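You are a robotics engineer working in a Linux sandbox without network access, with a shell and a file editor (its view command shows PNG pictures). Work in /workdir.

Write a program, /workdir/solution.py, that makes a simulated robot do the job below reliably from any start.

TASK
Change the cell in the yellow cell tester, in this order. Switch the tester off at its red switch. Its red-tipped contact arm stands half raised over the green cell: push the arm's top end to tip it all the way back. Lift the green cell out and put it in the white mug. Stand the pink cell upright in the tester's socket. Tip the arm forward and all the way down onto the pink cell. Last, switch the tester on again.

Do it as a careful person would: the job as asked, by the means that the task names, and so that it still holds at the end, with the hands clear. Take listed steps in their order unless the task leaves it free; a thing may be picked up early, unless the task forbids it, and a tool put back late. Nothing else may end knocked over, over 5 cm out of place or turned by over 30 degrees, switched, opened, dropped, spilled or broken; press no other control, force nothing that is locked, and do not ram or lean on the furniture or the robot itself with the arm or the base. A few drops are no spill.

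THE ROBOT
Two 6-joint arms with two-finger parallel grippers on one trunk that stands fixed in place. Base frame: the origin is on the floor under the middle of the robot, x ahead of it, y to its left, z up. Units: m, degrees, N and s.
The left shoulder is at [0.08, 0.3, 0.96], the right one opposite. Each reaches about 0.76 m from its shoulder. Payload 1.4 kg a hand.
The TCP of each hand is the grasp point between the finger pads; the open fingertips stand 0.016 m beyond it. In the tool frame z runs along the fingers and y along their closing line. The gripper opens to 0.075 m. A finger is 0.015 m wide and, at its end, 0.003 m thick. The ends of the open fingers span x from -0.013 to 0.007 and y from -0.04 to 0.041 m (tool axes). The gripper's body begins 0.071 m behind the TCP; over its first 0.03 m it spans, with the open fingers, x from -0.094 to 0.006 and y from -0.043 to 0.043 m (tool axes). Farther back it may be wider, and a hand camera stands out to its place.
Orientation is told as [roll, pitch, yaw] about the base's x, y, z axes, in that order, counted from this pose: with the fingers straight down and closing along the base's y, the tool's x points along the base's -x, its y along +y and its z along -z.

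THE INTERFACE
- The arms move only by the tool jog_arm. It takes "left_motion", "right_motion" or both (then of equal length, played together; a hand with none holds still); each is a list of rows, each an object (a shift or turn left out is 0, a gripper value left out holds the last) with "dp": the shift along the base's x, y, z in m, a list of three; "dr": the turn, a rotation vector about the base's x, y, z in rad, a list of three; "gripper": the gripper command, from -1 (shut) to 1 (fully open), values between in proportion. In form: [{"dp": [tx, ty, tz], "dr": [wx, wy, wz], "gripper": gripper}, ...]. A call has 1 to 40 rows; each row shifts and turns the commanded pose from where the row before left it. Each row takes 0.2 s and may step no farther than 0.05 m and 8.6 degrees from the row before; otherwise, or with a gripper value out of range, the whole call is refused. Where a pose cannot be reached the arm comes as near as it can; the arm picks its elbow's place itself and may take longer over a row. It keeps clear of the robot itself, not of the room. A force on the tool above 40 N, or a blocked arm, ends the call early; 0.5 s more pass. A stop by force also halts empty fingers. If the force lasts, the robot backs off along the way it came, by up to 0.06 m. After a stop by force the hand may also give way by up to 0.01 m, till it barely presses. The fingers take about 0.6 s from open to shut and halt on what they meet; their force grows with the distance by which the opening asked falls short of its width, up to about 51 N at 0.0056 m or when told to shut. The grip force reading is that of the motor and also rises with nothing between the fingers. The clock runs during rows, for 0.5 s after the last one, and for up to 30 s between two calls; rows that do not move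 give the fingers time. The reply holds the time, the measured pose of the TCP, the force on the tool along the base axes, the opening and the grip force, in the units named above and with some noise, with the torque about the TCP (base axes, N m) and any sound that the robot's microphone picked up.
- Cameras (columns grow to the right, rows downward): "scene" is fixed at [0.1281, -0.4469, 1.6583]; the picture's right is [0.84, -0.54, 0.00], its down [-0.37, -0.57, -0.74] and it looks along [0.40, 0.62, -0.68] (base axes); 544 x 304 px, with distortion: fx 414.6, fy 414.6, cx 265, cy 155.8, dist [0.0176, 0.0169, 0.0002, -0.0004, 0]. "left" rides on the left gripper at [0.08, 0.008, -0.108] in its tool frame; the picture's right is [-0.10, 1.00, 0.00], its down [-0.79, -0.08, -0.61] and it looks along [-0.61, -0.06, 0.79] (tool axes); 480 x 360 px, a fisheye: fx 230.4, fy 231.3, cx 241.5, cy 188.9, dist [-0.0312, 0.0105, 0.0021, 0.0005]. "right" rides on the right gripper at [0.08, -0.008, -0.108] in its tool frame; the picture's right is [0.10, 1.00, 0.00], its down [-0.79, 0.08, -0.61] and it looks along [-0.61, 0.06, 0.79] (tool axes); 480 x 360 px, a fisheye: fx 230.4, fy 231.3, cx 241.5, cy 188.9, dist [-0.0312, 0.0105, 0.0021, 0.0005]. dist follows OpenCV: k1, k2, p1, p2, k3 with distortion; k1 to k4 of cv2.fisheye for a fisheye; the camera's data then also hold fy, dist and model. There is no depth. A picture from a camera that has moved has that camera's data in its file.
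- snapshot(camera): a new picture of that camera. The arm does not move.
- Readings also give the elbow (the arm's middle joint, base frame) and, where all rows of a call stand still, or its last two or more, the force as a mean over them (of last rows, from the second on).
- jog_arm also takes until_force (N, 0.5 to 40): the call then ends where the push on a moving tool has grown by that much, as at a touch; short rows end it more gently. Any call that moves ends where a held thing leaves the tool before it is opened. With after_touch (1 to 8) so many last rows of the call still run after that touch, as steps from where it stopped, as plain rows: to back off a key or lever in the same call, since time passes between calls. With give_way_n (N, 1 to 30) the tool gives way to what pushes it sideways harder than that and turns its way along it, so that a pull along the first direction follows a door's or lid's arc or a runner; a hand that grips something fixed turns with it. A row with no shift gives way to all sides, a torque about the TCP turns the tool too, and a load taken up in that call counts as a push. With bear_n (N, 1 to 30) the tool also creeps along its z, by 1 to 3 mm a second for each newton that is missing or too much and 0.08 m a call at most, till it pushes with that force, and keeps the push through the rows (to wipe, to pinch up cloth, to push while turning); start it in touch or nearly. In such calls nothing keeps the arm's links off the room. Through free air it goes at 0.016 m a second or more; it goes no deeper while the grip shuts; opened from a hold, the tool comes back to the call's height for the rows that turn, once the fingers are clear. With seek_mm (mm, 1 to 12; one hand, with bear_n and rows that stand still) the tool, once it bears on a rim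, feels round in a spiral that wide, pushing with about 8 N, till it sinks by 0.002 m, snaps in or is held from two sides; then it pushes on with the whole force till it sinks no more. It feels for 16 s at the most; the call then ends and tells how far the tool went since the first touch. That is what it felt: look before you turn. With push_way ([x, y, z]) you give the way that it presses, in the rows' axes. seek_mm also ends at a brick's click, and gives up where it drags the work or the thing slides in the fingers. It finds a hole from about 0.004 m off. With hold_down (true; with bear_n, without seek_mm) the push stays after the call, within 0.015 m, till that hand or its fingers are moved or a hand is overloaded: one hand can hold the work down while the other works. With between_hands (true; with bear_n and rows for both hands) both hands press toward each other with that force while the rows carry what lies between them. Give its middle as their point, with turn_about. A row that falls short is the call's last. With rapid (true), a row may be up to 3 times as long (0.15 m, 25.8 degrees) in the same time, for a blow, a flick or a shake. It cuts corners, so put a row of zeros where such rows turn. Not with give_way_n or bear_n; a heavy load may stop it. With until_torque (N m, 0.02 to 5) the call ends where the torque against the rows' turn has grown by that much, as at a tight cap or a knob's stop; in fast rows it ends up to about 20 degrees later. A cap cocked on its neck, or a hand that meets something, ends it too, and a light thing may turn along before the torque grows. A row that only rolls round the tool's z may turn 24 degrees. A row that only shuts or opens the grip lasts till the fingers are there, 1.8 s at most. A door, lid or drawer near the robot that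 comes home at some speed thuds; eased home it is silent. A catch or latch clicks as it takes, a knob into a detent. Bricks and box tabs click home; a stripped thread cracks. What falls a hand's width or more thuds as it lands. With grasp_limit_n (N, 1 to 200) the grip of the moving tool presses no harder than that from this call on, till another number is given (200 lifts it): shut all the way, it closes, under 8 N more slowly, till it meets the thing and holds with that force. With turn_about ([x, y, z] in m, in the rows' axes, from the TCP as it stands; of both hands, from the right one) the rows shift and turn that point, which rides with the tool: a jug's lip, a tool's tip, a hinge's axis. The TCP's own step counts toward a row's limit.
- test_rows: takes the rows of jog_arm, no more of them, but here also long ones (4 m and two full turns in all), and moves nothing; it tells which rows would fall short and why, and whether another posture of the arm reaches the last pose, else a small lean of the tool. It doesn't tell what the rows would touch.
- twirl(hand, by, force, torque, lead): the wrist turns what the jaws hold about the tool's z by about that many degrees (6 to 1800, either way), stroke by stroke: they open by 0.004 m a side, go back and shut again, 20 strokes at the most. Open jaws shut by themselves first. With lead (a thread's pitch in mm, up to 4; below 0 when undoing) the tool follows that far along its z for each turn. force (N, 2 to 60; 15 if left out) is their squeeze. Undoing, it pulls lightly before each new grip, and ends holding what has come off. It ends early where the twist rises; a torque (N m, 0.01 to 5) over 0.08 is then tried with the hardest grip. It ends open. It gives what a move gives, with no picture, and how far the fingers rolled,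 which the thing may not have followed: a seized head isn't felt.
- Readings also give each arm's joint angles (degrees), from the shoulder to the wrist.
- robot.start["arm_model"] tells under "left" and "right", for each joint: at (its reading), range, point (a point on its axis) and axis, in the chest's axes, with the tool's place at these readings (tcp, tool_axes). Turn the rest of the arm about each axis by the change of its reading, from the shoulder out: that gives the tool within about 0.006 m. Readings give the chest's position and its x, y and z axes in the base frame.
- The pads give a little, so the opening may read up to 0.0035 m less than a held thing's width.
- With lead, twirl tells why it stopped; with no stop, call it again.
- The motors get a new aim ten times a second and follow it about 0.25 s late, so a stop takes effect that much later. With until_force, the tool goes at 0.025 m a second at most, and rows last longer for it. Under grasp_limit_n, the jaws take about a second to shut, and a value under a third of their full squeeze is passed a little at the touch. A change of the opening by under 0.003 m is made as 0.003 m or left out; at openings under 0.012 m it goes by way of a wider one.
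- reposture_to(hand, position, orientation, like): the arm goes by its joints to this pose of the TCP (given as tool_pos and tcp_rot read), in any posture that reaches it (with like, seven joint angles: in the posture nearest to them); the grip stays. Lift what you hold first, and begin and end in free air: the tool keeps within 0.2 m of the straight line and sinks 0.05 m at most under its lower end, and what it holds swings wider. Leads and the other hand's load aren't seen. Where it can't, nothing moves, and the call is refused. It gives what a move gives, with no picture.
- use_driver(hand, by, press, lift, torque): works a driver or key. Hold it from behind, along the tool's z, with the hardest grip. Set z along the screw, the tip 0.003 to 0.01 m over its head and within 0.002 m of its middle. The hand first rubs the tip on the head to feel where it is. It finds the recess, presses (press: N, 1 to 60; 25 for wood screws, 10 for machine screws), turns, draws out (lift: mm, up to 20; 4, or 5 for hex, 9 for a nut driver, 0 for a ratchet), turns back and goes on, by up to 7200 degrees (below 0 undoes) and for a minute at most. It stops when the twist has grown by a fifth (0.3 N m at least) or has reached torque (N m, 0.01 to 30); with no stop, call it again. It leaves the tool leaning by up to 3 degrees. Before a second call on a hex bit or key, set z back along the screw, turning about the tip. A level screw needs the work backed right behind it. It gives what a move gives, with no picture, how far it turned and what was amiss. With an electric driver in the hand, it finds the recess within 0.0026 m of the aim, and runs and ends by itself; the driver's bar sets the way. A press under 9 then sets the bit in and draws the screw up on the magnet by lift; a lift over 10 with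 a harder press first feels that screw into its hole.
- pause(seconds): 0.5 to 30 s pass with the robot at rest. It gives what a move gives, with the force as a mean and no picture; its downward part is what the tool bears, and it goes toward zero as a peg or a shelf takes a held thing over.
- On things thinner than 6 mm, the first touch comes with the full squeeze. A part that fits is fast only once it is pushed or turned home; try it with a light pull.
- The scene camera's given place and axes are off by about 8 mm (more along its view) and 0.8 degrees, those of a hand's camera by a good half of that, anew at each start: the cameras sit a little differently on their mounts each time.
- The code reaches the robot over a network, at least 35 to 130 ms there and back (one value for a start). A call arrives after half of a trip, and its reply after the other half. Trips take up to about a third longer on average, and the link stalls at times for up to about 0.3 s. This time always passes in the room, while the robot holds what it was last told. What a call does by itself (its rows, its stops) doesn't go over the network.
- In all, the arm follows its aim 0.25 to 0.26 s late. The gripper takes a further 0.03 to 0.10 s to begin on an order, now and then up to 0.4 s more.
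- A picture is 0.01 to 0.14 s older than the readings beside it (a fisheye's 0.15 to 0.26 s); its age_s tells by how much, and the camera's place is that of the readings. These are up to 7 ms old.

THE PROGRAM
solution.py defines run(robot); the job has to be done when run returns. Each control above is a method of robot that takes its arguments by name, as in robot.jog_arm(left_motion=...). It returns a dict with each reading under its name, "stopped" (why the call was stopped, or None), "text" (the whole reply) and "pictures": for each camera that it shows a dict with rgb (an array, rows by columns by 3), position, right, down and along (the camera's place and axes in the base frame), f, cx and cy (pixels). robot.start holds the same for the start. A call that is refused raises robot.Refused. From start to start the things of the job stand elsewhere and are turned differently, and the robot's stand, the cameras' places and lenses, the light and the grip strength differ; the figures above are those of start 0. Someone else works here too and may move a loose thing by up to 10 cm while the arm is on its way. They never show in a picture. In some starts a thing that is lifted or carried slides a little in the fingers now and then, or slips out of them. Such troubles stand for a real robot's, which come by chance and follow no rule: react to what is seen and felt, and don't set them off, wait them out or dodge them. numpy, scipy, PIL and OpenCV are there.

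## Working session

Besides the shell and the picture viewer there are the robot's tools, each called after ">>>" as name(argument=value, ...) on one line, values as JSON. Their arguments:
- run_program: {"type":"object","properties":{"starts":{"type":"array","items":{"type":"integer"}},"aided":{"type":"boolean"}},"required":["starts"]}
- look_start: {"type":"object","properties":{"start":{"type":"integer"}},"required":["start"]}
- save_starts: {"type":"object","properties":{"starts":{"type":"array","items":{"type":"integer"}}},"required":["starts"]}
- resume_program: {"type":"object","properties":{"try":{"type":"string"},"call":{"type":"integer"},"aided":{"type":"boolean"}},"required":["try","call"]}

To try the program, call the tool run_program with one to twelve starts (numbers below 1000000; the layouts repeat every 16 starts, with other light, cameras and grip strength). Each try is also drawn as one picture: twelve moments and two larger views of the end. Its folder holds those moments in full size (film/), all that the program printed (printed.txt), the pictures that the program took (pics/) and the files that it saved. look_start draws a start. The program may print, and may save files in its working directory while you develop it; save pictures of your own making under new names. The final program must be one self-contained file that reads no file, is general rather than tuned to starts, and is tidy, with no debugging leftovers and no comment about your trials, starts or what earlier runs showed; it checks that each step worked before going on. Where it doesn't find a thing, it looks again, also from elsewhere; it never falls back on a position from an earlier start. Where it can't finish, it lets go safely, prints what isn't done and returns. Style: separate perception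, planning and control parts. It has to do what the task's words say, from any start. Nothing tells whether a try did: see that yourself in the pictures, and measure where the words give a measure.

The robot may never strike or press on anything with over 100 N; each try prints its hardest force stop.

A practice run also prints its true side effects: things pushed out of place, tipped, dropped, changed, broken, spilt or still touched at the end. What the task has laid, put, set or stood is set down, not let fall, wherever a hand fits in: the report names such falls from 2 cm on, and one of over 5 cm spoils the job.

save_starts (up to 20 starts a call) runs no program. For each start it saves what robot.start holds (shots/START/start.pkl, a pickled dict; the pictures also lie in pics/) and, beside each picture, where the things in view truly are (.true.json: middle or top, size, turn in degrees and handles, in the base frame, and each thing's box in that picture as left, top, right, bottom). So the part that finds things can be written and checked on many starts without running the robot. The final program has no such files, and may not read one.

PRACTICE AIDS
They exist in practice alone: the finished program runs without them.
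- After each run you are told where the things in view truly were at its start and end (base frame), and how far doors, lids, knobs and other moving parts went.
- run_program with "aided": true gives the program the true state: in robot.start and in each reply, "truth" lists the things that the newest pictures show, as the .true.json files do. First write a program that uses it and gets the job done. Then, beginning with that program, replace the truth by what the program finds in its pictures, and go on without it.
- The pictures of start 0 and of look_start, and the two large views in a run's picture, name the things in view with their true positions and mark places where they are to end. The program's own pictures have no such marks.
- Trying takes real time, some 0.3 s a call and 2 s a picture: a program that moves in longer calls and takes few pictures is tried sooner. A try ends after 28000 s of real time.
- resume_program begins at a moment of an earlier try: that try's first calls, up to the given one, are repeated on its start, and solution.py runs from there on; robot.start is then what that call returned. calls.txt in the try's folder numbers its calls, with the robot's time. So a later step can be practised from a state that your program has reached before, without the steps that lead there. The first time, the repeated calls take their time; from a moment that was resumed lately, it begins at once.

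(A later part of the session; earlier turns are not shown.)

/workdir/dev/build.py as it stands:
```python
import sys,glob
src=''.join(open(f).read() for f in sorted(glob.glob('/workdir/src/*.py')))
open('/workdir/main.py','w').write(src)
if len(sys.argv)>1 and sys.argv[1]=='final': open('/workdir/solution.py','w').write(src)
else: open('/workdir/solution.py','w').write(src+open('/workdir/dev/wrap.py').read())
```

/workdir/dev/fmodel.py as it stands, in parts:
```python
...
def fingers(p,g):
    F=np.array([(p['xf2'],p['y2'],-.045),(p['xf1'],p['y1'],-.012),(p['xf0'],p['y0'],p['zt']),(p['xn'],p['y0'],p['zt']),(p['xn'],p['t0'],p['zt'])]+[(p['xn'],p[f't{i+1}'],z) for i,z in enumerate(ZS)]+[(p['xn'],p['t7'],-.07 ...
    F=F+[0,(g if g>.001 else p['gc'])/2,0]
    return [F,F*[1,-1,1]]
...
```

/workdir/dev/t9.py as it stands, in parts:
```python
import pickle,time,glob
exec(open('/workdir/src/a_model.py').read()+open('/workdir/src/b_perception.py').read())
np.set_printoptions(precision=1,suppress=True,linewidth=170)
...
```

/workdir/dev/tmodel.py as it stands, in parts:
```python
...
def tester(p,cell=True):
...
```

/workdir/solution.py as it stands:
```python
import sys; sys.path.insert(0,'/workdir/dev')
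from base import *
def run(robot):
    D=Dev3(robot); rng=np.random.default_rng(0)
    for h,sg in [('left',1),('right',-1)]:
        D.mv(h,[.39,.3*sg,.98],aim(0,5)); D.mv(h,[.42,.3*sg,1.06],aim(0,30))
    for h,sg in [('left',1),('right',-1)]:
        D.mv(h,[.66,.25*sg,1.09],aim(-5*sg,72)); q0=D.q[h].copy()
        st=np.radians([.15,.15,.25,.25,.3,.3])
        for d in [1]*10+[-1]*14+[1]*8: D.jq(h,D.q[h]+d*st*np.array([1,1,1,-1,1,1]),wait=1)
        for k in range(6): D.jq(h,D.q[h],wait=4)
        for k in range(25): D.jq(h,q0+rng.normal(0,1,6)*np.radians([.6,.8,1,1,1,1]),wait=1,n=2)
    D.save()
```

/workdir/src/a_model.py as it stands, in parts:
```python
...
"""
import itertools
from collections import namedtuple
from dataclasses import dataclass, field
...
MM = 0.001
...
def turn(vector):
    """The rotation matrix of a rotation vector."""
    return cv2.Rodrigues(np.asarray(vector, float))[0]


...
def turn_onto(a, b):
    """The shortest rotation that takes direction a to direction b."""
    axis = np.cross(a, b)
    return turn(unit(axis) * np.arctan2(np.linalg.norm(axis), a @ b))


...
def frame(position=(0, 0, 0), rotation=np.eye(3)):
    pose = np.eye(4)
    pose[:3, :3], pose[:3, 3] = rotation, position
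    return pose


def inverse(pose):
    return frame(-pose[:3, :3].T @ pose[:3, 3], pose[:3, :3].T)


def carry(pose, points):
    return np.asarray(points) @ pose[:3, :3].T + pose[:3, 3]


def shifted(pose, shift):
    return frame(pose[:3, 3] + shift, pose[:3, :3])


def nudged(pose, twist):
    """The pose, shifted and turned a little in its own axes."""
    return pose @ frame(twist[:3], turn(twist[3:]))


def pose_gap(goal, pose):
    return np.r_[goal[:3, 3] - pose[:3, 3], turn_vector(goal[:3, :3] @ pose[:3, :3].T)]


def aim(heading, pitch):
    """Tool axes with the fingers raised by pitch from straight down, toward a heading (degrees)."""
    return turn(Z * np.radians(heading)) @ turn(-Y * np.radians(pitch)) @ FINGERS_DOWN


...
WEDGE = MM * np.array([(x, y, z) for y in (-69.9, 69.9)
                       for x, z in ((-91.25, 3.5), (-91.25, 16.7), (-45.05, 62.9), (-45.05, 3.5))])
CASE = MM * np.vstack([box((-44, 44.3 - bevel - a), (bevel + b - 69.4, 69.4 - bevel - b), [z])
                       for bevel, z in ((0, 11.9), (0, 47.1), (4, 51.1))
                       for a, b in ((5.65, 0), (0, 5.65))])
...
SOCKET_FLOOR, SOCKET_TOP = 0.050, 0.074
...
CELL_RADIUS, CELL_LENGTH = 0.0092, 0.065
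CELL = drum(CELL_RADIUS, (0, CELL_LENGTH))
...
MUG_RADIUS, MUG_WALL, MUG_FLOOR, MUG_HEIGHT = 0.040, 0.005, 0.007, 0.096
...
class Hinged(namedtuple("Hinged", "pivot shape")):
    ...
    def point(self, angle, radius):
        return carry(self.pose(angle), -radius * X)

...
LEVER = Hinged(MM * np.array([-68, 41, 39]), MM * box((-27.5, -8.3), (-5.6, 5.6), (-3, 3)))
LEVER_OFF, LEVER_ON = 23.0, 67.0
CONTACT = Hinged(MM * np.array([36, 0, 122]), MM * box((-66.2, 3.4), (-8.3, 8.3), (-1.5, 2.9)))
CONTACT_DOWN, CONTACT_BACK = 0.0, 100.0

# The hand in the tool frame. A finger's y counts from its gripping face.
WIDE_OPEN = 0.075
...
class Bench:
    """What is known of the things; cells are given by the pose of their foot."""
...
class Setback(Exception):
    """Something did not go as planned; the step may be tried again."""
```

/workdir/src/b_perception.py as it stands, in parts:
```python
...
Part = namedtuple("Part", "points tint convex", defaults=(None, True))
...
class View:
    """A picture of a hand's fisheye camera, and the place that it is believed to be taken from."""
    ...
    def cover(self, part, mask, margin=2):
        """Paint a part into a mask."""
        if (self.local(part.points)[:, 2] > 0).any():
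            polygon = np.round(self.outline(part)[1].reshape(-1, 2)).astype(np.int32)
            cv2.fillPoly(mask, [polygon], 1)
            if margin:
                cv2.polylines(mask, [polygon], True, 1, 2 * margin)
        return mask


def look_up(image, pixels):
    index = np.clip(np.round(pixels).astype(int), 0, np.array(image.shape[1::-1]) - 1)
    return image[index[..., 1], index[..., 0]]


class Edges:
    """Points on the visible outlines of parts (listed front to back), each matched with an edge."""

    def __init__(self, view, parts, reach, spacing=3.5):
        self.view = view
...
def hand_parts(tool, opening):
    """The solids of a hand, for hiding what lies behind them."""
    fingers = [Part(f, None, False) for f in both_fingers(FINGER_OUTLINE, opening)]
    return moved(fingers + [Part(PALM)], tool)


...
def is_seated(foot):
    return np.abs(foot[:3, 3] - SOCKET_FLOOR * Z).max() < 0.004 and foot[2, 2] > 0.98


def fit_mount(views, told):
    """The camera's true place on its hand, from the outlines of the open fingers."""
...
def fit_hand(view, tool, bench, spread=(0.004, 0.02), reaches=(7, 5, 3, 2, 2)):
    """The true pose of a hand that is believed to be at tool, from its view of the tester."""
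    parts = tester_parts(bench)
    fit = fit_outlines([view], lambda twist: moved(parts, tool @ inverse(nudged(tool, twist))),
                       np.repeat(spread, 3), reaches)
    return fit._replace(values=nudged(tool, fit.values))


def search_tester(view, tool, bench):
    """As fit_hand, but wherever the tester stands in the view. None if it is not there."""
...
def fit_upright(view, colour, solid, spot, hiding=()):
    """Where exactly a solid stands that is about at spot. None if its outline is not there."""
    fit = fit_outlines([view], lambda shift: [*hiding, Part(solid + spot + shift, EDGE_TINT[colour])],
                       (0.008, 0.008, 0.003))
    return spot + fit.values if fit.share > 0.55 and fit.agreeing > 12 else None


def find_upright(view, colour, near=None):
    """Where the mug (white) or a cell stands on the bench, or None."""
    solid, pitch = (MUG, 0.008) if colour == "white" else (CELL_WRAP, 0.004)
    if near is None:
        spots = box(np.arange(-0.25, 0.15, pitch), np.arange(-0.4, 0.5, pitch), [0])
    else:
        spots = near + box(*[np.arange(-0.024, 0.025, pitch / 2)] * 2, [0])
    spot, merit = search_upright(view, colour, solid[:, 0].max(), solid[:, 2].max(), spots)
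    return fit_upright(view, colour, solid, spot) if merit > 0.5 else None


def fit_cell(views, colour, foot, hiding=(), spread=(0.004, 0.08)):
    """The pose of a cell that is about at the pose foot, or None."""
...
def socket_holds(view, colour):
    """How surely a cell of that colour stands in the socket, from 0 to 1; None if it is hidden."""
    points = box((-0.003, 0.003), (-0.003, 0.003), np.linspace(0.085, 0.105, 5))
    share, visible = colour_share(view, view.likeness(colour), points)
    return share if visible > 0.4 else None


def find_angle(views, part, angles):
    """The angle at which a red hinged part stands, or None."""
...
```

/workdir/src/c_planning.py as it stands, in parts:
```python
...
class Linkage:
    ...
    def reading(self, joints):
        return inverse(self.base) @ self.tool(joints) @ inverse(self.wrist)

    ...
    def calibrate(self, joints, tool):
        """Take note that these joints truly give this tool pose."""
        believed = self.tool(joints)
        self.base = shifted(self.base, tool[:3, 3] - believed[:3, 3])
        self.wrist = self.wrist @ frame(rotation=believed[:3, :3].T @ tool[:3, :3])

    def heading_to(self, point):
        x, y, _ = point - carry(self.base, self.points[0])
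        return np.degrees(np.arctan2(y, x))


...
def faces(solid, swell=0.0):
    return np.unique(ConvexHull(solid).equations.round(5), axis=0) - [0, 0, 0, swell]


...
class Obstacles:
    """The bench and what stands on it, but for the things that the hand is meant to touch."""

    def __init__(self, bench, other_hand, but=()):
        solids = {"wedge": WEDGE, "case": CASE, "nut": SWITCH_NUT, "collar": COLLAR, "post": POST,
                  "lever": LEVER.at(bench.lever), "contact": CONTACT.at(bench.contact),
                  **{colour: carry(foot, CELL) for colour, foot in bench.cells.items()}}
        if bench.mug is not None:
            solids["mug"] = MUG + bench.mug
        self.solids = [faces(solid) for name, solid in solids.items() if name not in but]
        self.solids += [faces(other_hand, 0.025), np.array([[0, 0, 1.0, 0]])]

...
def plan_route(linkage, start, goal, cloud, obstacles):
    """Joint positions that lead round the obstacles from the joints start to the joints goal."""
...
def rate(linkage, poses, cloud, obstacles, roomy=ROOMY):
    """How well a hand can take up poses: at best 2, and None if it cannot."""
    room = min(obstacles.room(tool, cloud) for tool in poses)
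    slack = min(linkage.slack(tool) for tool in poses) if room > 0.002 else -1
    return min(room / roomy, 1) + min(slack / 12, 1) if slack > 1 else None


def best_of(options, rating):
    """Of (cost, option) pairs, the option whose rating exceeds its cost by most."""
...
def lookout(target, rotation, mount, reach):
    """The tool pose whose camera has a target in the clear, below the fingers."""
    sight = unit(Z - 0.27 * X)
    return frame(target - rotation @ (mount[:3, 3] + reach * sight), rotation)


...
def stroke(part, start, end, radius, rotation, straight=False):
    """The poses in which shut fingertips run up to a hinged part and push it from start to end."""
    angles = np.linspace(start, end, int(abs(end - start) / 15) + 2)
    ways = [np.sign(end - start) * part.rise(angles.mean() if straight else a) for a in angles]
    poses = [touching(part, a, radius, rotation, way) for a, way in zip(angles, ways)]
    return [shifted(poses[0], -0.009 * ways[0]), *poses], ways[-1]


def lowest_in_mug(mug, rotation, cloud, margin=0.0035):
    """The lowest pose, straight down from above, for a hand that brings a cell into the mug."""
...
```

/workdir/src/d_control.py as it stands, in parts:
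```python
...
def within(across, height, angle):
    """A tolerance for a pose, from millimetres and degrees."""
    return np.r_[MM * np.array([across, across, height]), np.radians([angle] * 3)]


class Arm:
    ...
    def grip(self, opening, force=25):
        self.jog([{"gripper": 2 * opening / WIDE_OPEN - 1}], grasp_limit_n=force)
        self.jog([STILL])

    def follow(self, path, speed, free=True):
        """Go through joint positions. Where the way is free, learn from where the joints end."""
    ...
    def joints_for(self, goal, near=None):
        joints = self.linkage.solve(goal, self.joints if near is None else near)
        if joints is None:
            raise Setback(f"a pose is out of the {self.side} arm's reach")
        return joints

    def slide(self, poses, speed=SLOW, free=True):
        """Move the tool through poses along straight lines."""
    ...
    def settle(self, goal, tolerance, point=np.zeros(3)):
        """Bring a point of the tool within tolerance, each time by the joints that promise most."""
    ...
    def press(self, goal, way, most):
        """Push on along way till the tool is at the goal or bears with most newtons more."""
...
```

```bash
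cd /workdir; python3 - <<'E'
p='/workdir/src/b_perception.py'; s=open(p).read()
s=s.replace('''        return mask


def look_up''','''        return mask

    def behind(self, parts):
        """The same view, in which these parts hide what they cover."""
        view = copy.copy(self)
        view.hidden = self.hidden.copy()
        for part in parts:
            view.cover(part, view.hidden)
        return view


def look_up''')
s=s.replace('''    return spot + fit.values if fit.share > 0.55 and fit.agreeing > 12 else None''','''    return fit._replace(values=spot + fit.values) if fit.share > 0.55 and fit.agreeing > 12 else None''')
s=s.replace('''    return fit_upright(view, colour, solid, spot) if merit > 0.5 else None''','''    if merit < 0.5:
        return None
    in_front = np.linalg.norm(view.pose[:2, 3]) < np.linalg.norm(view.pose[:2, 3] - spot[:2])
    return fit_upright(view, colour, solid, spot, [Part(np.vstack([WEDGE, CASE]))] * int(in_front))''')
open(p,'w').write(s)
p='/workdir/src/a_model.py'; s=open(p).read()
s=s.replace('import itertools\n','import copy\nimport itertools\n')
s=s.replace('''def nudged(''','''def withdrawn(tool, length):
    """The tool pose, drawn back along its fingers."""
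    return shifted(tool, -length * tool[:3, 2])


def nudged(''')
open(p,'w').write(s)
E
cat > src/e_rig.py <<'E'

# ---------------------------------------------------------------------- eyes and arms together

TESTER_MIDDLE = np.array([-0.03, 0, 0.07])
RAISING = [((0.39, 0.3, 0.98), 0, 5), ((0.42, 0.3, 1.06), 0, 30)]  # left hand, base frame
LOOKOUTS = [((0.44, 0.25, 1.08), -20, 38), ((0.44, 0.3, 1.1), 10, 40), ((0.44, 0.18, 1.12), -40, 45),
            ((0.5, 0.25, 1.15), -10, 55)]


class Rig:
    """Both arms, and what their cameras have found on the bench."""

    def __init__(self, robot):
        self.robot = robot
        self.arms = [Arm(robot, "left"), Arm(robot, "right")]
        self.bench = Bench(cells={"green": frame(SOCKET_FLOOR * Z)})
        self.home = {}

    def other(self, arm):
        return self.arms[arm is self.arms[0]]

    def snapshot(self, arm):
        return View(self.robot.snapshot(camera=arm.side)["pictures"][arm.side])

    def masked(self, arm, view):
        """The view as from where the arm is believed to be, with its hand masked."""
        view.pose = arm.tool @ arm.mount
        return view.behind(hand_parts(arm.tool, arm.opening))

    def set_up(self):
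        """Raise the hands, and find their cameras' true places and the tester."""
        readings, tools = zip(*[self.find_tester(arm) for arm in self.arms])
        read, true = (a[:3, 3] - b[:3, 3] for a, b in (readings, tools))
        heading = turn_onto(read * [1, 1, 0], true * [1, 1, 0])
        for arm, tool in zip(self.arms, tools):
            arm.linkage.base = frame(rotation=heading)
            arm.linkage.calibrate(arm.joints, tool)
            self.home[arm] = arm.joints

    def find_tester(self, arm):
        """Look round till the tester is seen; gives the tool pose there as read and as it truly is."""
        mirror = 1 if arm.side == "left" else -1
        poses = [frame(np.multiply(place, (1, mirror, 1)), aim(mirror * heading, pitch))
                 for place, heading, pitch in RAISING + LOOKOUTS]
        views = [View(self.robot.start["pictures"][arm.side])]
        told = inverse(arm.tool) @ views[0].pose
        path = [arm.joints_for(pose) for pose in poses[:len(RAISING)]]
        for pose in poses[len(RAISING):]:
            arm.follow([*path, arm.joints_for(pose)], FAST)
            path = []
            views.append(self.snapshot(arm))
            arm.mount, mounted = fit_mount(views, told)
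            fit = mounted and search_tester(self.masked(arm, views[-1]), arm.tool, self.bench)
            if fit:
                return arm.tool, fit.values
        raise Setback(f"the {arm.side} camera does not find the tester")

    def look(self, arm):
        """Take a picture. Where it shows the tester, the arm's calibration is corrected by it."""
        other = self.other(arm)
        view = self.masked(arm, self.snapshot(arm)).behind(hand_parts(other.tool, other.opening))
        held = [Part(carry(a.tool @ a.load, CELL)) for a in self.arms if a.load is not None]
        fit = fit_hand(view.behind(held), arm.tool, self.bench)
        if fit.share < 0.8:
            wider = fit_hand(view.behind(held), arm.tool, self.bench, (0.008, 0.03), (14, 10, 7, 5, 3, 2, 2))
            fit = max(fit, wider, key=lambda f: f.agreeing)
        if fit.agreeing > 60 and fit.share > 0.6:
            arm.linkage.calibrate(arm.joints, fit.values)
            view.pose = arm.tool @ arm.mount
        return view

    def note(self, colour, spot):
        if colour == "white":
            self.bench.mug = spot
        else:
            self.bench.cells[colour] = frame(spot)

    def survey(self):
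        """Find the mug and the standing cells from both hands' homes."""
        views = []
        for arm in self.arms:
            self.park(arm)
            views.append(self.look(arm))
        for colour in ("white", "pink", "blue"):
            fits = [fit for fit in (find_upright(view, colour) for view in views) if fit]
            if fits:
                self.note(colour, max(fits, key=lambda fit: fit.agreeing * fit.share ** 2).values)
        self.measure("contact", views)

    def measure(self, name, views):
        """The angle of the tester's lever or contact arm, or None if the views do not show it."""
        part, low, high = HINGES[name]
        angle = find_angle(views, part, np.arange(low - 2, high + 3, 2.0))
        if angle is not None:
            setattr(self.bench, name, float(np.clip(angle, low, high)))
        return angle

    def obstacles(self, arm=None, but=()):
        """What is in a hand's way; with no arm given, the other hand is left out."""
        hands = [] if arm is None else [carry(self.other(arm).tool, self.other(arm).cloud())]
        return Obstacles(self.bench, hands, but)

    def travel(self, arm, goal, speed=FAST):
        arm.follow(plan_route(arm.linkage, arm.joints, arm.joints_for(goal), arm.cloud(),
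                              self.obstacles(arm)), speed)

    def park(self, arm):
        if np.abs(arm.joints - self.home[arm]).max() > 0.05:
            self.travel(arm, arm.linkage.tool(self.home[arm]))

    def watch(self, arm, target, reach, heading=None, pitch=45):
        """Go where the camera has a target in the clear, and look."""
        heading = arm.linkage.heading_to(target) if heading is None else heading
        obstacles, cloud = self.obstacles(arm), arm.cloud()
        options = [(cost + extra * 4, lookout(target, rotation, arm.mount, reach + extra))
                   for cost, rotation in stances(heading, pitch) for extra in (0, 0.04, 0.08)]
        self.travel(arm, best_of(options, lambda tool: rate(arm.linkage, [tool], cloud, obstacles, 0.03)))
        return self.look(arm)

    def choose(self, target, pitch, opening, poses_for, but=(), straight=0.0, swing=30):
        """The arm and the tool axes that suit a move best; the other arm is sent home.

        straight tells how far the heading should be the tester's own rather than the arm's."""
        obstacles = self.obstacles(but=but)
        clouds = {arm: arm.cloud(opening) for arm in self.arms}
        options = [(cost, (arm, rotation)) for arm in self.arms for cost, rotation in
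                   stances(arm.linkage.heading_to(target) * (1 - straight), pitch, swing,
                           abs(arm.linkage.heading_to(target)) / 150)]
        arm, rotation = best_of(options, lambda option: rate(
            option[0].linkage, poses_for(*option), clouds[option[0]], obstacles))
        self.park(self.other(arm))
        return arm, rotation
E
cat > src/f_task.py <<'E'

# ------------------------------------------------------------------------------------ the job

STANDOFF = 0.045
GRASP_OPENING, GRASP_DEPTH = 0.046, {"green": 0.010, "pink": 0.013}
UPRIGHT = np.eye(3)


def push(rig, name, end, radius, pitch, force):
    """Push the lever or the contact arm to an angle with the shut fingertips, and look at it."""
    part, start = HINGES[name][0], getattr(rig.bench, name)

    def plan(rotation):
        return stroke(part, start, end, radius, rotation, straight=name == "lever")

    def poses_for(_, rotation):
        poses = plan(rotation)[0]
        return [withdrawn(poses[0], STANDOFF), poses[0], poses[-1]]

    arm, rotation = rig.choose(part.pivot, pitch, 0, poses_for, but=[name], straight=0.5, swing=10)
    (ready, *poses), way = plan(rotation)
    arm.grip(0)
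    rig.travel(arm, withdrawn(ready, STANDOFF))
    rig.look(arm)
    arm.slide([ready])
    rig.look(arm)
    arm.settle(ready, within(1.5, 1.5, 3))
    arm.slide(poses, CREEP, free=False)
    arm.press(shifted(poses[-1], way * MM), way, force)
    setattr(rig.bench, name, end)
    off = shifted(arm.tool, -0.006 * way)
    arm.slide([off, withdrawn(off, STANDOFF)])
    return [rig.look(arm), rig.look(rig.other(arm))]


def set_switch(rig, on):
    rig.bench.lever = LEVER_OFF if on else LEVER_ON
    views = push(rig, "lever", LEVER_ON if on else LEVER_OFF, 0.018, 55 if on else 45, 12)
    rig.measure("lever", views)
    lit = [state for state in map(display_is_lit, views) if state is not None]
    if not lit or lit[0] != on:
        raise Setback("the display does not show the switch's new state")


def tip_contact_back(rig):
    views = push(rig, "contact", CONTACT_BACK, 0.056, 75, 3)
    angle = rig.measure("contact", views)
    if angle is None or angle < CONTACT_BACK - 4:
        raise Setback("the contact arm is not all the way back")


def grasp_pose(rig, colour, rotation):
    return frame(carry(rig.bench.cells[colour], (CELL_LENGTH - GRASP_DEPTH[colour]) * Z), rotation)


def check_hold(arm):
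    if not 1.4 * CELL_RADIUS < arm.opening < 2.3 * CELL_RADIUS:
        arm.load = None
        raise Setback("the cell is not in the hand")


def take_cell(rig, arm, colour, rotation, lift):
    """Grasp a standing cell by its top and lift it."""
    def look():
        view = rig.look(arm)
        if not is_seated(rig.bench.cells[colour]):
            fit = find_upright(view, colour, rig.bench.cells[colour][:3, 3] * [1, 1, 0])
            if fit is None:
                raise Setback(f"the {colour} cell is not where it was")
            rig.note(colour, fit.values)
        return grasp_pose(rig, colour, rotation)

    arm.grip(GRASP_OPENING)
    rig.travel(arm, withdrawn(grasp_pose(rig, colour, rotation), STANDOFF))
    arm.slide([look()])
    arm.settle(look(), within(1, 1.5, 1.2))
    arm.grip(0)
    check_hold(arm)
    arm.load = inverse(arm.tool) @ rig.bench.cells.pop(colour)
    arm.slide([shifted(arm.tool, lift * Z)], CREEP)
    check_hold(arm)


def measure_load(arm, colour, views):
    """See how the cell sits in the hand; gives the pose of its foot."""
    check_hold(arm)
    foot = fit_cell(views, colour, arm.tool @ arm.load)
    if foot is None:
        raise Setback(f"the {colour} cell is not seen in the hand")
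    arm.load = inverse(arm.tool) @ foot
    return foot


def release(arm, opening):
    arm.grip(opening)
    arm.load = None


def lift_green(rig):
    def poses_for(_, rotation):
        grasp = grasp_pose(rig, "green", rotation)
        return [withdrawn(grasp, STANDOFF), grasp, shifted(grasp, 0.045 * Z)]

    arm = min(rig.arms, key=lambda a: abs(a.linkage.heading_to(rig.bench.mug)))
    _, rotation = rig.choose(np.zeros(3), 50, GRASP_OPENING, poses_for, but=["green"], arms=[arm])
    take_cell(rig, arm, "green", rotation, 0.045)
    measure_load(arm, "green", [rig.look(arm)])
    return arm


def put_in_mug(rig, arm):
    opening = 2 * CELL_RADIUS + 0.005
    cloud = arm.cloud(opening)

    def lowest(rotation):
        return lowest_in_mug(rig.bench.mug, rotation, cloud)

    def above(rotation, gap):
        tool = lowest(rotation)
        return shifted(tool, Z * (MUG_HEIGHT + gap - carry(tool @ arm.load, CELL)[:, 2].min()))

    def look():
        fit = find_upright(rig.look(arm).behind([Part(carry(arm.tool @ arm.load, CELL))]), "white",
                           rig.bench.mug * [1, 1, 0])
        if fit is None:
            raise Setback("the mug is not where it was")
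        rig.note("white", fit.values)
        check_hold(arm)

    obstacles = rig.obstacles(arm, but=["mug"])
    options = [(cost + 60 * carry(lowest(rotation) @ arm.load, CELL)[:, 2].min(), rotation)
               for cost, rotation in stances(arm.linkage.heading_to(rig.bench.mug), 45, 20)]
    rotation = best_of(options, lambda r: rate(arm.linkage, [lowest(r), above(r, 0.03)], cloud,
                                               obstacles, 0.006))
    rig.travel(arm, shifted(above(rotation, 0.03), -0.03 * X))
    look()
    arm.slide([above(rotation, 0.012)])
    look()
    arm.settle(above(rotation, 0.012), within(1.5, 4, 2))
    arm.slide([lowest(rotation)], SLOW, free=False)
    arm.press(lowest(rotation), -Z, 2)
    check_hold(arm)
    release(arm, opening)
    arm.slide([shifted(arm.tool, 0.07 * Z)])


def move_green(rig):
    put_in_mug(rig, lift_green(rig))


def over_socket(load, rotation, height):
    """The tool pose, about as rotation, that holds a cell upright with its foot at a height."""
    rotation = turn_onto(rotation @ load[:3, 2], Z) @ rotation
    return frame(height * Z - rotation @ load[:3, 3], rotation)


def lift_pink(rig):
    def poses_for(arm, rotation):
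        grasp = grasp_pose(rig, "pink", rotation)
        swing = turn(Z * np.radians(arm.linkage.heading_to(np.zeros(3)))
                     - Z * np.arctan2(rotation[1, 2], rotation[0, 2]))
        seated = frame(Z * (SOCKET_FLOOR + CELL_LENGTH - GRASP_DEPTH["pink"]), swing @ rotation)
        return [withdrawn(grasp, STANDOFF), grasp, seated, shifted(seated, 0.05 * Z)]

    spot = rig.bench.cells["pink"][:3, 3]
    arm, rotation = rig.choose(spot, 55, GRASP_OPENING, poses_for, but=["pink", "collar"], swing=60)
    take_cell(rig, arm, "pink", rotation, 0.03)
    return arm


def seat_pink(rig, arm):
    other = rig.other(arm)
    tool = arm.tool
    rotation = turn(Z * (np.radians(arm.linkage.heading_to(np.zeros(3)))
                         - np.arctan2(tool[1, 2], tool[0, 2]))) @ tool[:3, :3]
    rig.travel(arm, over_socket(arm.load, rotation, SOCKET_TOP + 0.025))
    rig.watch(other, SOCKET_TOP * Z, 0.28, other.linkage.heading_to(np.zeros(3)) * 1.5)
    for _ in range(6):
        foot = measure_load(arm, "pink", [rig.look(arm), rig.look(other)])
        if np.linalg.norm(foot[:2, 3]) < 0.0009 and foot[2, 2] > 0.999 and foot[2, 3] < SOCKET_TOP + 0.009:
            break
        arm.settle(over_socket(arm.load, rotation, SOCKET_TOP + 0.005), within(0.5, 2.5, 1.2), arm.load[:3, 3])
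    seated = over_socket(arm.load, rotation, SOCKET_FLOOR - 0.001)
    arm.slide([seated], CREEP, free=False)
    arm.press(seated, -Z, 3)
    rig.look(arm)
    if (arm.tool @ arm.load)[2, 3] > SOCKET_FLOOR + 0.008:
        arm.slide([shifted(arm.tool, 0.015 * Z)], CREEP)
        raise Setback("the pink cell has not gone into the socket")
    release(arm, GRASP_OPENING)
    rig.bench.cells["pink"] = frame(SOCKET_FLOOR * Z)
    arm.slide([withdrawn(arm.tool, STANDOFF)])
    if (socket_holds(rig.look(arm), "pink") or 0) < 0.5:
        raise Setback("the pink cell is not seen in the socket")


def move_pink(rig):
    seat_pink(rig, lift_pink(rig))


def draw_contact_forward(rig):
    """Pinch the contact arm lightly near its end and lead it forward along its arc."""
    def arc(rotation):
        return [frame(CONTACT.point(angle, 0.056) - 0.005 * rotation[:, 2], rotation)
                for angle in np.linspace(rig.bench.contact, 30, 8)]

    def poses_for(_, rotation):
        poses = arc(rotation)
        return [withdrawn(poses[0], STANDOFF), poses[0], poses[-1]]

    arm, rotation = rig.choose(CONTACT.pivot, 70, 0.036, poses_for, but=["contact"], straight=1, swing=0)
    poses = arc(rotation)
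    arm.grip(0.036)
    rig.travel(arm, withdrawn(poses[0], STANDOFF))
    rig.look(arm)
    arm.slide(poses[:1])
    rig.look(arm)
    arm.settle(poses[0], within(1.5, 2, 2))
    arm.grip(0, force=5)
    arm.slide(poses[1:], CREEP, free=False)
    arm.grip(0.036)
    rig.bench.contact = 30
    arm.slide([withdrawn(arm.tool, STANDOFF)])
    angle = rig.measure("contact", [rig.look(arm), rig.look(rig.other(arm))])
    if angle is None or angle > 50:
        raise Setback("the contact arm has not come forward")


def lower_contact(rig):
    if rig.bench.contact > 50:
        draw_contact_forward(rig)
    views = push(rig, "contact", CONTACT_DOWN, 0.05, 65, 4)
    angle = rig.measure("contact", views)
    if angle is None or angle > CONTACT_DOWN + 3:
        raise Setback("the contact arm is not all the way down")


STEPS = [("switch the tester off", lambda rig: set_switch(rig, False)),
         ("tip the contact arm back", tip_contact_back),
         ("put the green cell in the mug", move_green),
         ("stand the pink cell in the socket", move_pink),
         ("lower the contact arm onto the pink cell", lower_contact),
         ("switch the tester on", lambda rig: set_switch(rig, True))]


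def run(robot):
    rig = Rig(robot)
    rig.set_up()
    rig.survey()
    for name, step in STEPS:
        try:
            step(rig)
        except Setback as setback:
            print(name, setback)
    for arm in rig.arms:
        rig.park(arm)
E
python3 - <<'E'
p='/workdir/src/e_rig.py'; s=open(p).read()
s=s.replace("but=(), straight=0.0, swing=30):","but=(), straight=0.0, swing=30, arms=None):")
s=s.replace("options = [(cost, (arm, rotation)) for arm in self.arms for","options = [(cost, (arm, rotation)) for arm in arms or self.arms for")
open(p,'w').write(s)
p='/workdir/src/c_planning.py'; s=open(p).read()
s=s.replace("def __init__(self, bench, other_hand, but=()):","def __init__(self, bench, hands, but=()):")
s=s.replace("self.solids += [faces(other_hand, 0.025), np.array([[0, 0, 1.0, 0]])]","self.solids += [faces(hand, 0.025) for hand in hands] + [np.array([[0, 0, 1.0, 0]])]")
open(p,'w').write(s)
p='/workdir/src/a_model.py'; s=open(p).read()
s=s.replace("CONTACT_DOWN, CONTACT_BACK = 0.0, 100.0\n","CONTACT_DOWN, CONTACT_BACK = 0.0, 100.0\nHINGES = {\"lever\": (LEVER, LEVER_OFF, LEVER_ON), \"contact\": (CONTACT, CONTACT_DOWN, CONTACT_BACK)}\n")
open(p,'w').write(s)
E
cat > dev/wrap.py <<'E'


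# ===== development recorder =====
import pickle as _pk, time as _tm, traceback as _tb
np.set_printoptions(precision=1, suppress=True, linewidth=200)
_LOG = []; _F = None; _N = [0]; _T = [None]; _RIG = [None]
def _say(*a):
    print(f"[{_N[0]}]", *a, file=_F, flush=True)
def _truth():
    t = _T[0]
    if not t: return ""
    o = []
    for th in t:
        n = th["name"]
        if n.startswith("cell tester") and "now" in th: o.append(f"{n.split()[-1]}={th['now']}")
        elif n in ("lithium cell", "blank mug"): o.append(n.split()[-1][0] + ",".join(f"{1e3*c:.0f}" for c in th["centre"]) + (f"/{th['tilt']}" if th.get("tilt") else ""))
    return " ".join(o)
class _Robot:
    def __init__(s, r): s._r = r; s.start = r.start; s.Refused = r.Refused; _T[0] = r.start.get("truth")
    def __getattr__(s, n):
        f = getattr(s._r, n)
        def g(**k):
            _N[0] += 1; r = f(**k); _LOG.append((_N[0], n, k, r))
            if "truth" in r and n == "snapshot": _T[0] = r["truth"]
            if r.get("stopped"): _say("STOPPED", r["stopped"])
            for key in r:
                if "sound" in key or "heard" in key or "micro" in key: _say("SOUND", key, r[key])
            return r
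        return g
def _ps(T):
    z = T[:3, 2]
    return f"{T[:3,3]*1e3} h{np.degrees(np.arctan2(z[1], z[0])):.0f} p{np.degrees(np.arccos(-z[2])):.0f}"
def _hook(owner, name, after):
    f = owner[name] if isinstance(owner, dict) else getattr(owner, name)
    def g(*a, **k):
        n0 = _N[0]; r = f(*a, **k)
        try: after(r, n0, *a, **k)
        except Exception: _say("hook", name, _tb.format_exc()[-300:])
        return r
    if isinstance(owner, dict): owner[name] = g
    else: setattr(owner, name, g)
def _gap(goal, arm, point=np.zeros(3)):
    g = pose_gap(goal @ frame(point), arm.tool @ frame(point)); return f"gap {g[:3]*1e3} {np.degrees(np.linalg.norm(g[3:])):.1f} F{arm.force}"
_G = globals(); _FIT = [None]; _VIEWS = []
_hook(_G, "fit_hand", lambda r, n0, v, tool, *a, **k: _FIT.__setitem__(0, (r, tool)))
def _looked(r, n0, rig, arm):
    f, tool = _FIT[0]; g = pose_gap(f.values, tool); _RIG[0] = rig
    _say("look", arm.side[0], f.agreeing, f"{f.share:.2f}", g[:3] * 1e3, f"{np.degrees(np.linalg.norm(g[3:])):.1f}", "|", _truth())
    _VIEWS.append(dict(n=_N[0], side=arm.side, tool=arm.tool, mount=arm.mount, opening=arm.opening, load=arm.load, bench=copy.deepcopy(rig.bench), hidden=r.hidden.copy(), base=arm.linkage.base.copy(), reading=arm.linkage.reading(arm.joints)))
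_hook(Rig, "look", _looked)
_hook(_G, "fit_mount", lambda r, n0, v, told: _say("mount", r[1], (inverse(told) @ r[0])[:3, 3] * 1e3))
_hook(_G, "search_tester", lambda r, n0, v, tool, *a: _say("search", r and (r.agreeing, round(r.share, 2), str((tool[:3, 3] - r.values[:3, 3]) * 1e3))))
_hook(Rig, "travel", lambda r, n0, rig, arm, goal, *a, **k: _say("travel", arm.side[0], _ps(goal), _gap(goal, arm)))
_hook(Arm, "slide", lambda r, n0, arm, poses, *a, **k: _say("slide", arm.side[0], _ps(poses[-1]), _gap(poses[-1], arm)))
_hook(Arm, "settle", lambda r, n0, arm, goal, tol, point=np.zeros(3): _say("settle", _N[0] - n0, _gap(goal, arm, point)))
_hook(Arm, "press", lambda r, n0, arm, goal, way, *a, **k: _say("press", _N[0] - n0, _gap(goal, arm), f"along {pose_gap(goal, arm.tool)[:3] @ way * 1e3:.1f}"))
_hook(Arm, "grip", lambda r, n0, arm, o, *a, **k: _say("grip", arm.side[0], o, arm.opening))
_hook(Rig, "measure", lambda r, n0, rig, name, *a: _say("measure", name, r and round(r, 1)))
_hook(_G, "find_upright", lambda r, n0, v, c, *a, **k: _say("find", c, r and f"{r.values*1e3} {r.agreeing} {r.share:.2f}"))
_hook(_G, "fit_cell", lambda r, n0, v, c, foot, *a, **k: _say("cell", c, None if r is None else f"{r[:3,3]*1e3} tilt {np.degrees(r[:2,2])} moved {(r-foot)[:3,3]*1e3}"))
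_hook(_G, "display_is_lit", lambda r, n0, v: _say("lit", r))
_hook(Setback, "__init__", lambda r, n0, s, *a: _say("SETBACK", *a))
def _named(name, step):
    def g(rig): _say("=====", name); return step(rig)
    return name, g
STEPS[:] = [_named(*s) for s in STEPS]
_run = run
def run(robot):
    global _F
    _F = open("trace.txt", "w"); t = _tm.time()
    try: _run(_Robot(robot))
    except Exception: _say(_tb.format_exc()); print(_tb.format_exc()[-500:])
    _say("end", round(_tm.time() - t), "s real", round(_tm.process_time()), "cpu")
    _pk.dump((robot.start, _LOG, _VIEWS), open("log.pkl", "wb"))
E
python3 dev/build.py && python3 -c "import solution"
```

```text
(no output)
```

>>> run_program(starts=[0], aided=true)

```text
start 0: the program crashed; ended at 326 s after 162 calls; force stops 0; side effects: none; picture: runs/006_start0/film.png
truly, at the start (base frame, m): cell tester power switch middle [0.556, 0.011, 0.914], turned to 44.0 degrees (shut 0.0, open 44.0); cell tester contact arm middle [0.644, -0.03, 1.004], turned to 44.9 degrees (shut 0.0, open 100.0); lithium cell middle [0.63, -0.03, 0.943], turned 0.0 degrees; blank mug middle [0.615, -0.178, 0.907], turned 0.0 degrees; lithium cell middle [0.504, 0.202, 0.893], turned -34.0 degrees; cell tester socket top [0.63, -0.03, 0.91], turned -90.0 degrees; memory stick middle [0.556, -0.249, 0.864], turned -80.0 degrees; memory stick middle [0.537, -0.185, 0.864], turned -74.0 degrees; lithium cell middle [0.55, 0.16, 0.893], turned 0.0 degrees; brass nozzle middle [0.54, -0.5, 0.869], turned 0.0 degrees; unprogrammed circuit board middle [0.56, 0.48, 0.866], turned -83.0 degrees; file dock start button middle [0.674, -0.284, 0.9], slid to -0.0 (shut 0.0, open 0.004); cell charger power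 switch middle [0.687, 0.244, 0.905], turned to -0.0 degrees (shut 0.0, open 44.0); programming jig start button middle [0.679, 0.41, 0.9], slid to -0.0 (shut 0.0, open 0.004); pasted circuit board middle [0.56, 0.58, 0.866], turned -90.0 degrees; ball bearing middle [0.54, -0.6, 0.865], turned 0.0 degrees
truly, at the end (base frame, m): cell tester power switch middle [0.56, 0.011, 0.914], turned to 44.0 degrees (shut 0.0, open 44.0); cell tester contact arm middle [0.639, -0.03, 0.982], turned to 0.3 degrees (shut 0.0, open 100.0); blank mug middle [0.615, -0.178, 0.907], turned 0.0 degrees; lithium cell middle [0.633, -0.03, 0.943], turned -52.0 degrees; cell tester socket top [0.634, -0.03, 0.91], turned -90.0 degrees; lithium cell middle [0.55, 0.16, 0.893], turned 0.0 degrees; memory stick middle [0.537, -0.185, 0.864], turned -74.0 degrees; memory stick middle [0.556, -0.249, 0.864], turned -80.0 degrees; file dock start button middle [0.674, -0.284, 0.9], slid to -0.0 (shut 0.0, open 0.004); cell charger power switch middle [0.687, 0.244, 0.905], turned to -0.0 degrees (shut 0.0, open 44.0); unprogrammed circuit board middle [0.56, 0.48, 0.866], turned -83.0 degrees; programming jig start button middle [0.679, 0.41, 0.9], slid to -0.0 (shut 0.0, open 0.004); cell tester middle [0.611, -0.03, 0.918], turned -90.0 degrees; brass nozzle middle [0.54, -0.5, 0.869], turned 0.0 degrees; cell charger middle [0.757, 0.2, 0.918], turned -90.0 degrees; cell charger left contact arm middle [0.828, 0.245, 1.014], turned to 100.0 degrees (shut 0.0, open 100.0)
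truly, parts that move: cell tester power switch turns from 0 (shut) to 44 (open) degrees: 44 at the start, -0 to 44 on the way, 44 at the end; cell tester contact arm turns from 0 (shut) to 100 (open) degrees: 44.9 at the start, 0.1 to 100 on the way, 0.3 at the end; file dock start button slides from 0 (shut) to 4 (open) mm: -0 at the start, -0 to -0 on the way, -0 at the end; cell charger power switch turns from 0 (shut) to 44 (open) degrees: -0 at the start, -0 to -0 on the way, -0 at the end; programming jig start button slides from 0 (shut) to 4 (open) mm: -0 at the start, -0 to -0 on the way, -0 at the end; electronics bench second drawer slides from 0 (shut) to 340 (open) mm: 0 at the start, 0 to 0 on the way, 0 at the end; cell charger right contact arm turns from 0 (shut) to 100 (open) degrees: 100 at the start, 100 to 100 on the way, 100 at the end; cell charger left contact arm turns from 0 (shut) to 100 (open) degrees: 100 at the start, 100 to 100 on the way, 100 at the end
tip the contact arm back the contact arm is not all the way back
Traceback (most recent call last):
  File "solution.py", line 1325, in run
    _pk.dump((robot.start, _LOG, _VIEWS), open("log.pkl", "wb"))
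    ~~~~~~~~^^^^^^^^^^^^^^^^^^^^^^^^^^^^^^^^^^^^^^^^^^^^^^^^^^^^
_pickle.PicklingError: Can't pickle <class '<run_path>.Bench'>: import of module '<run_path>' failed
```

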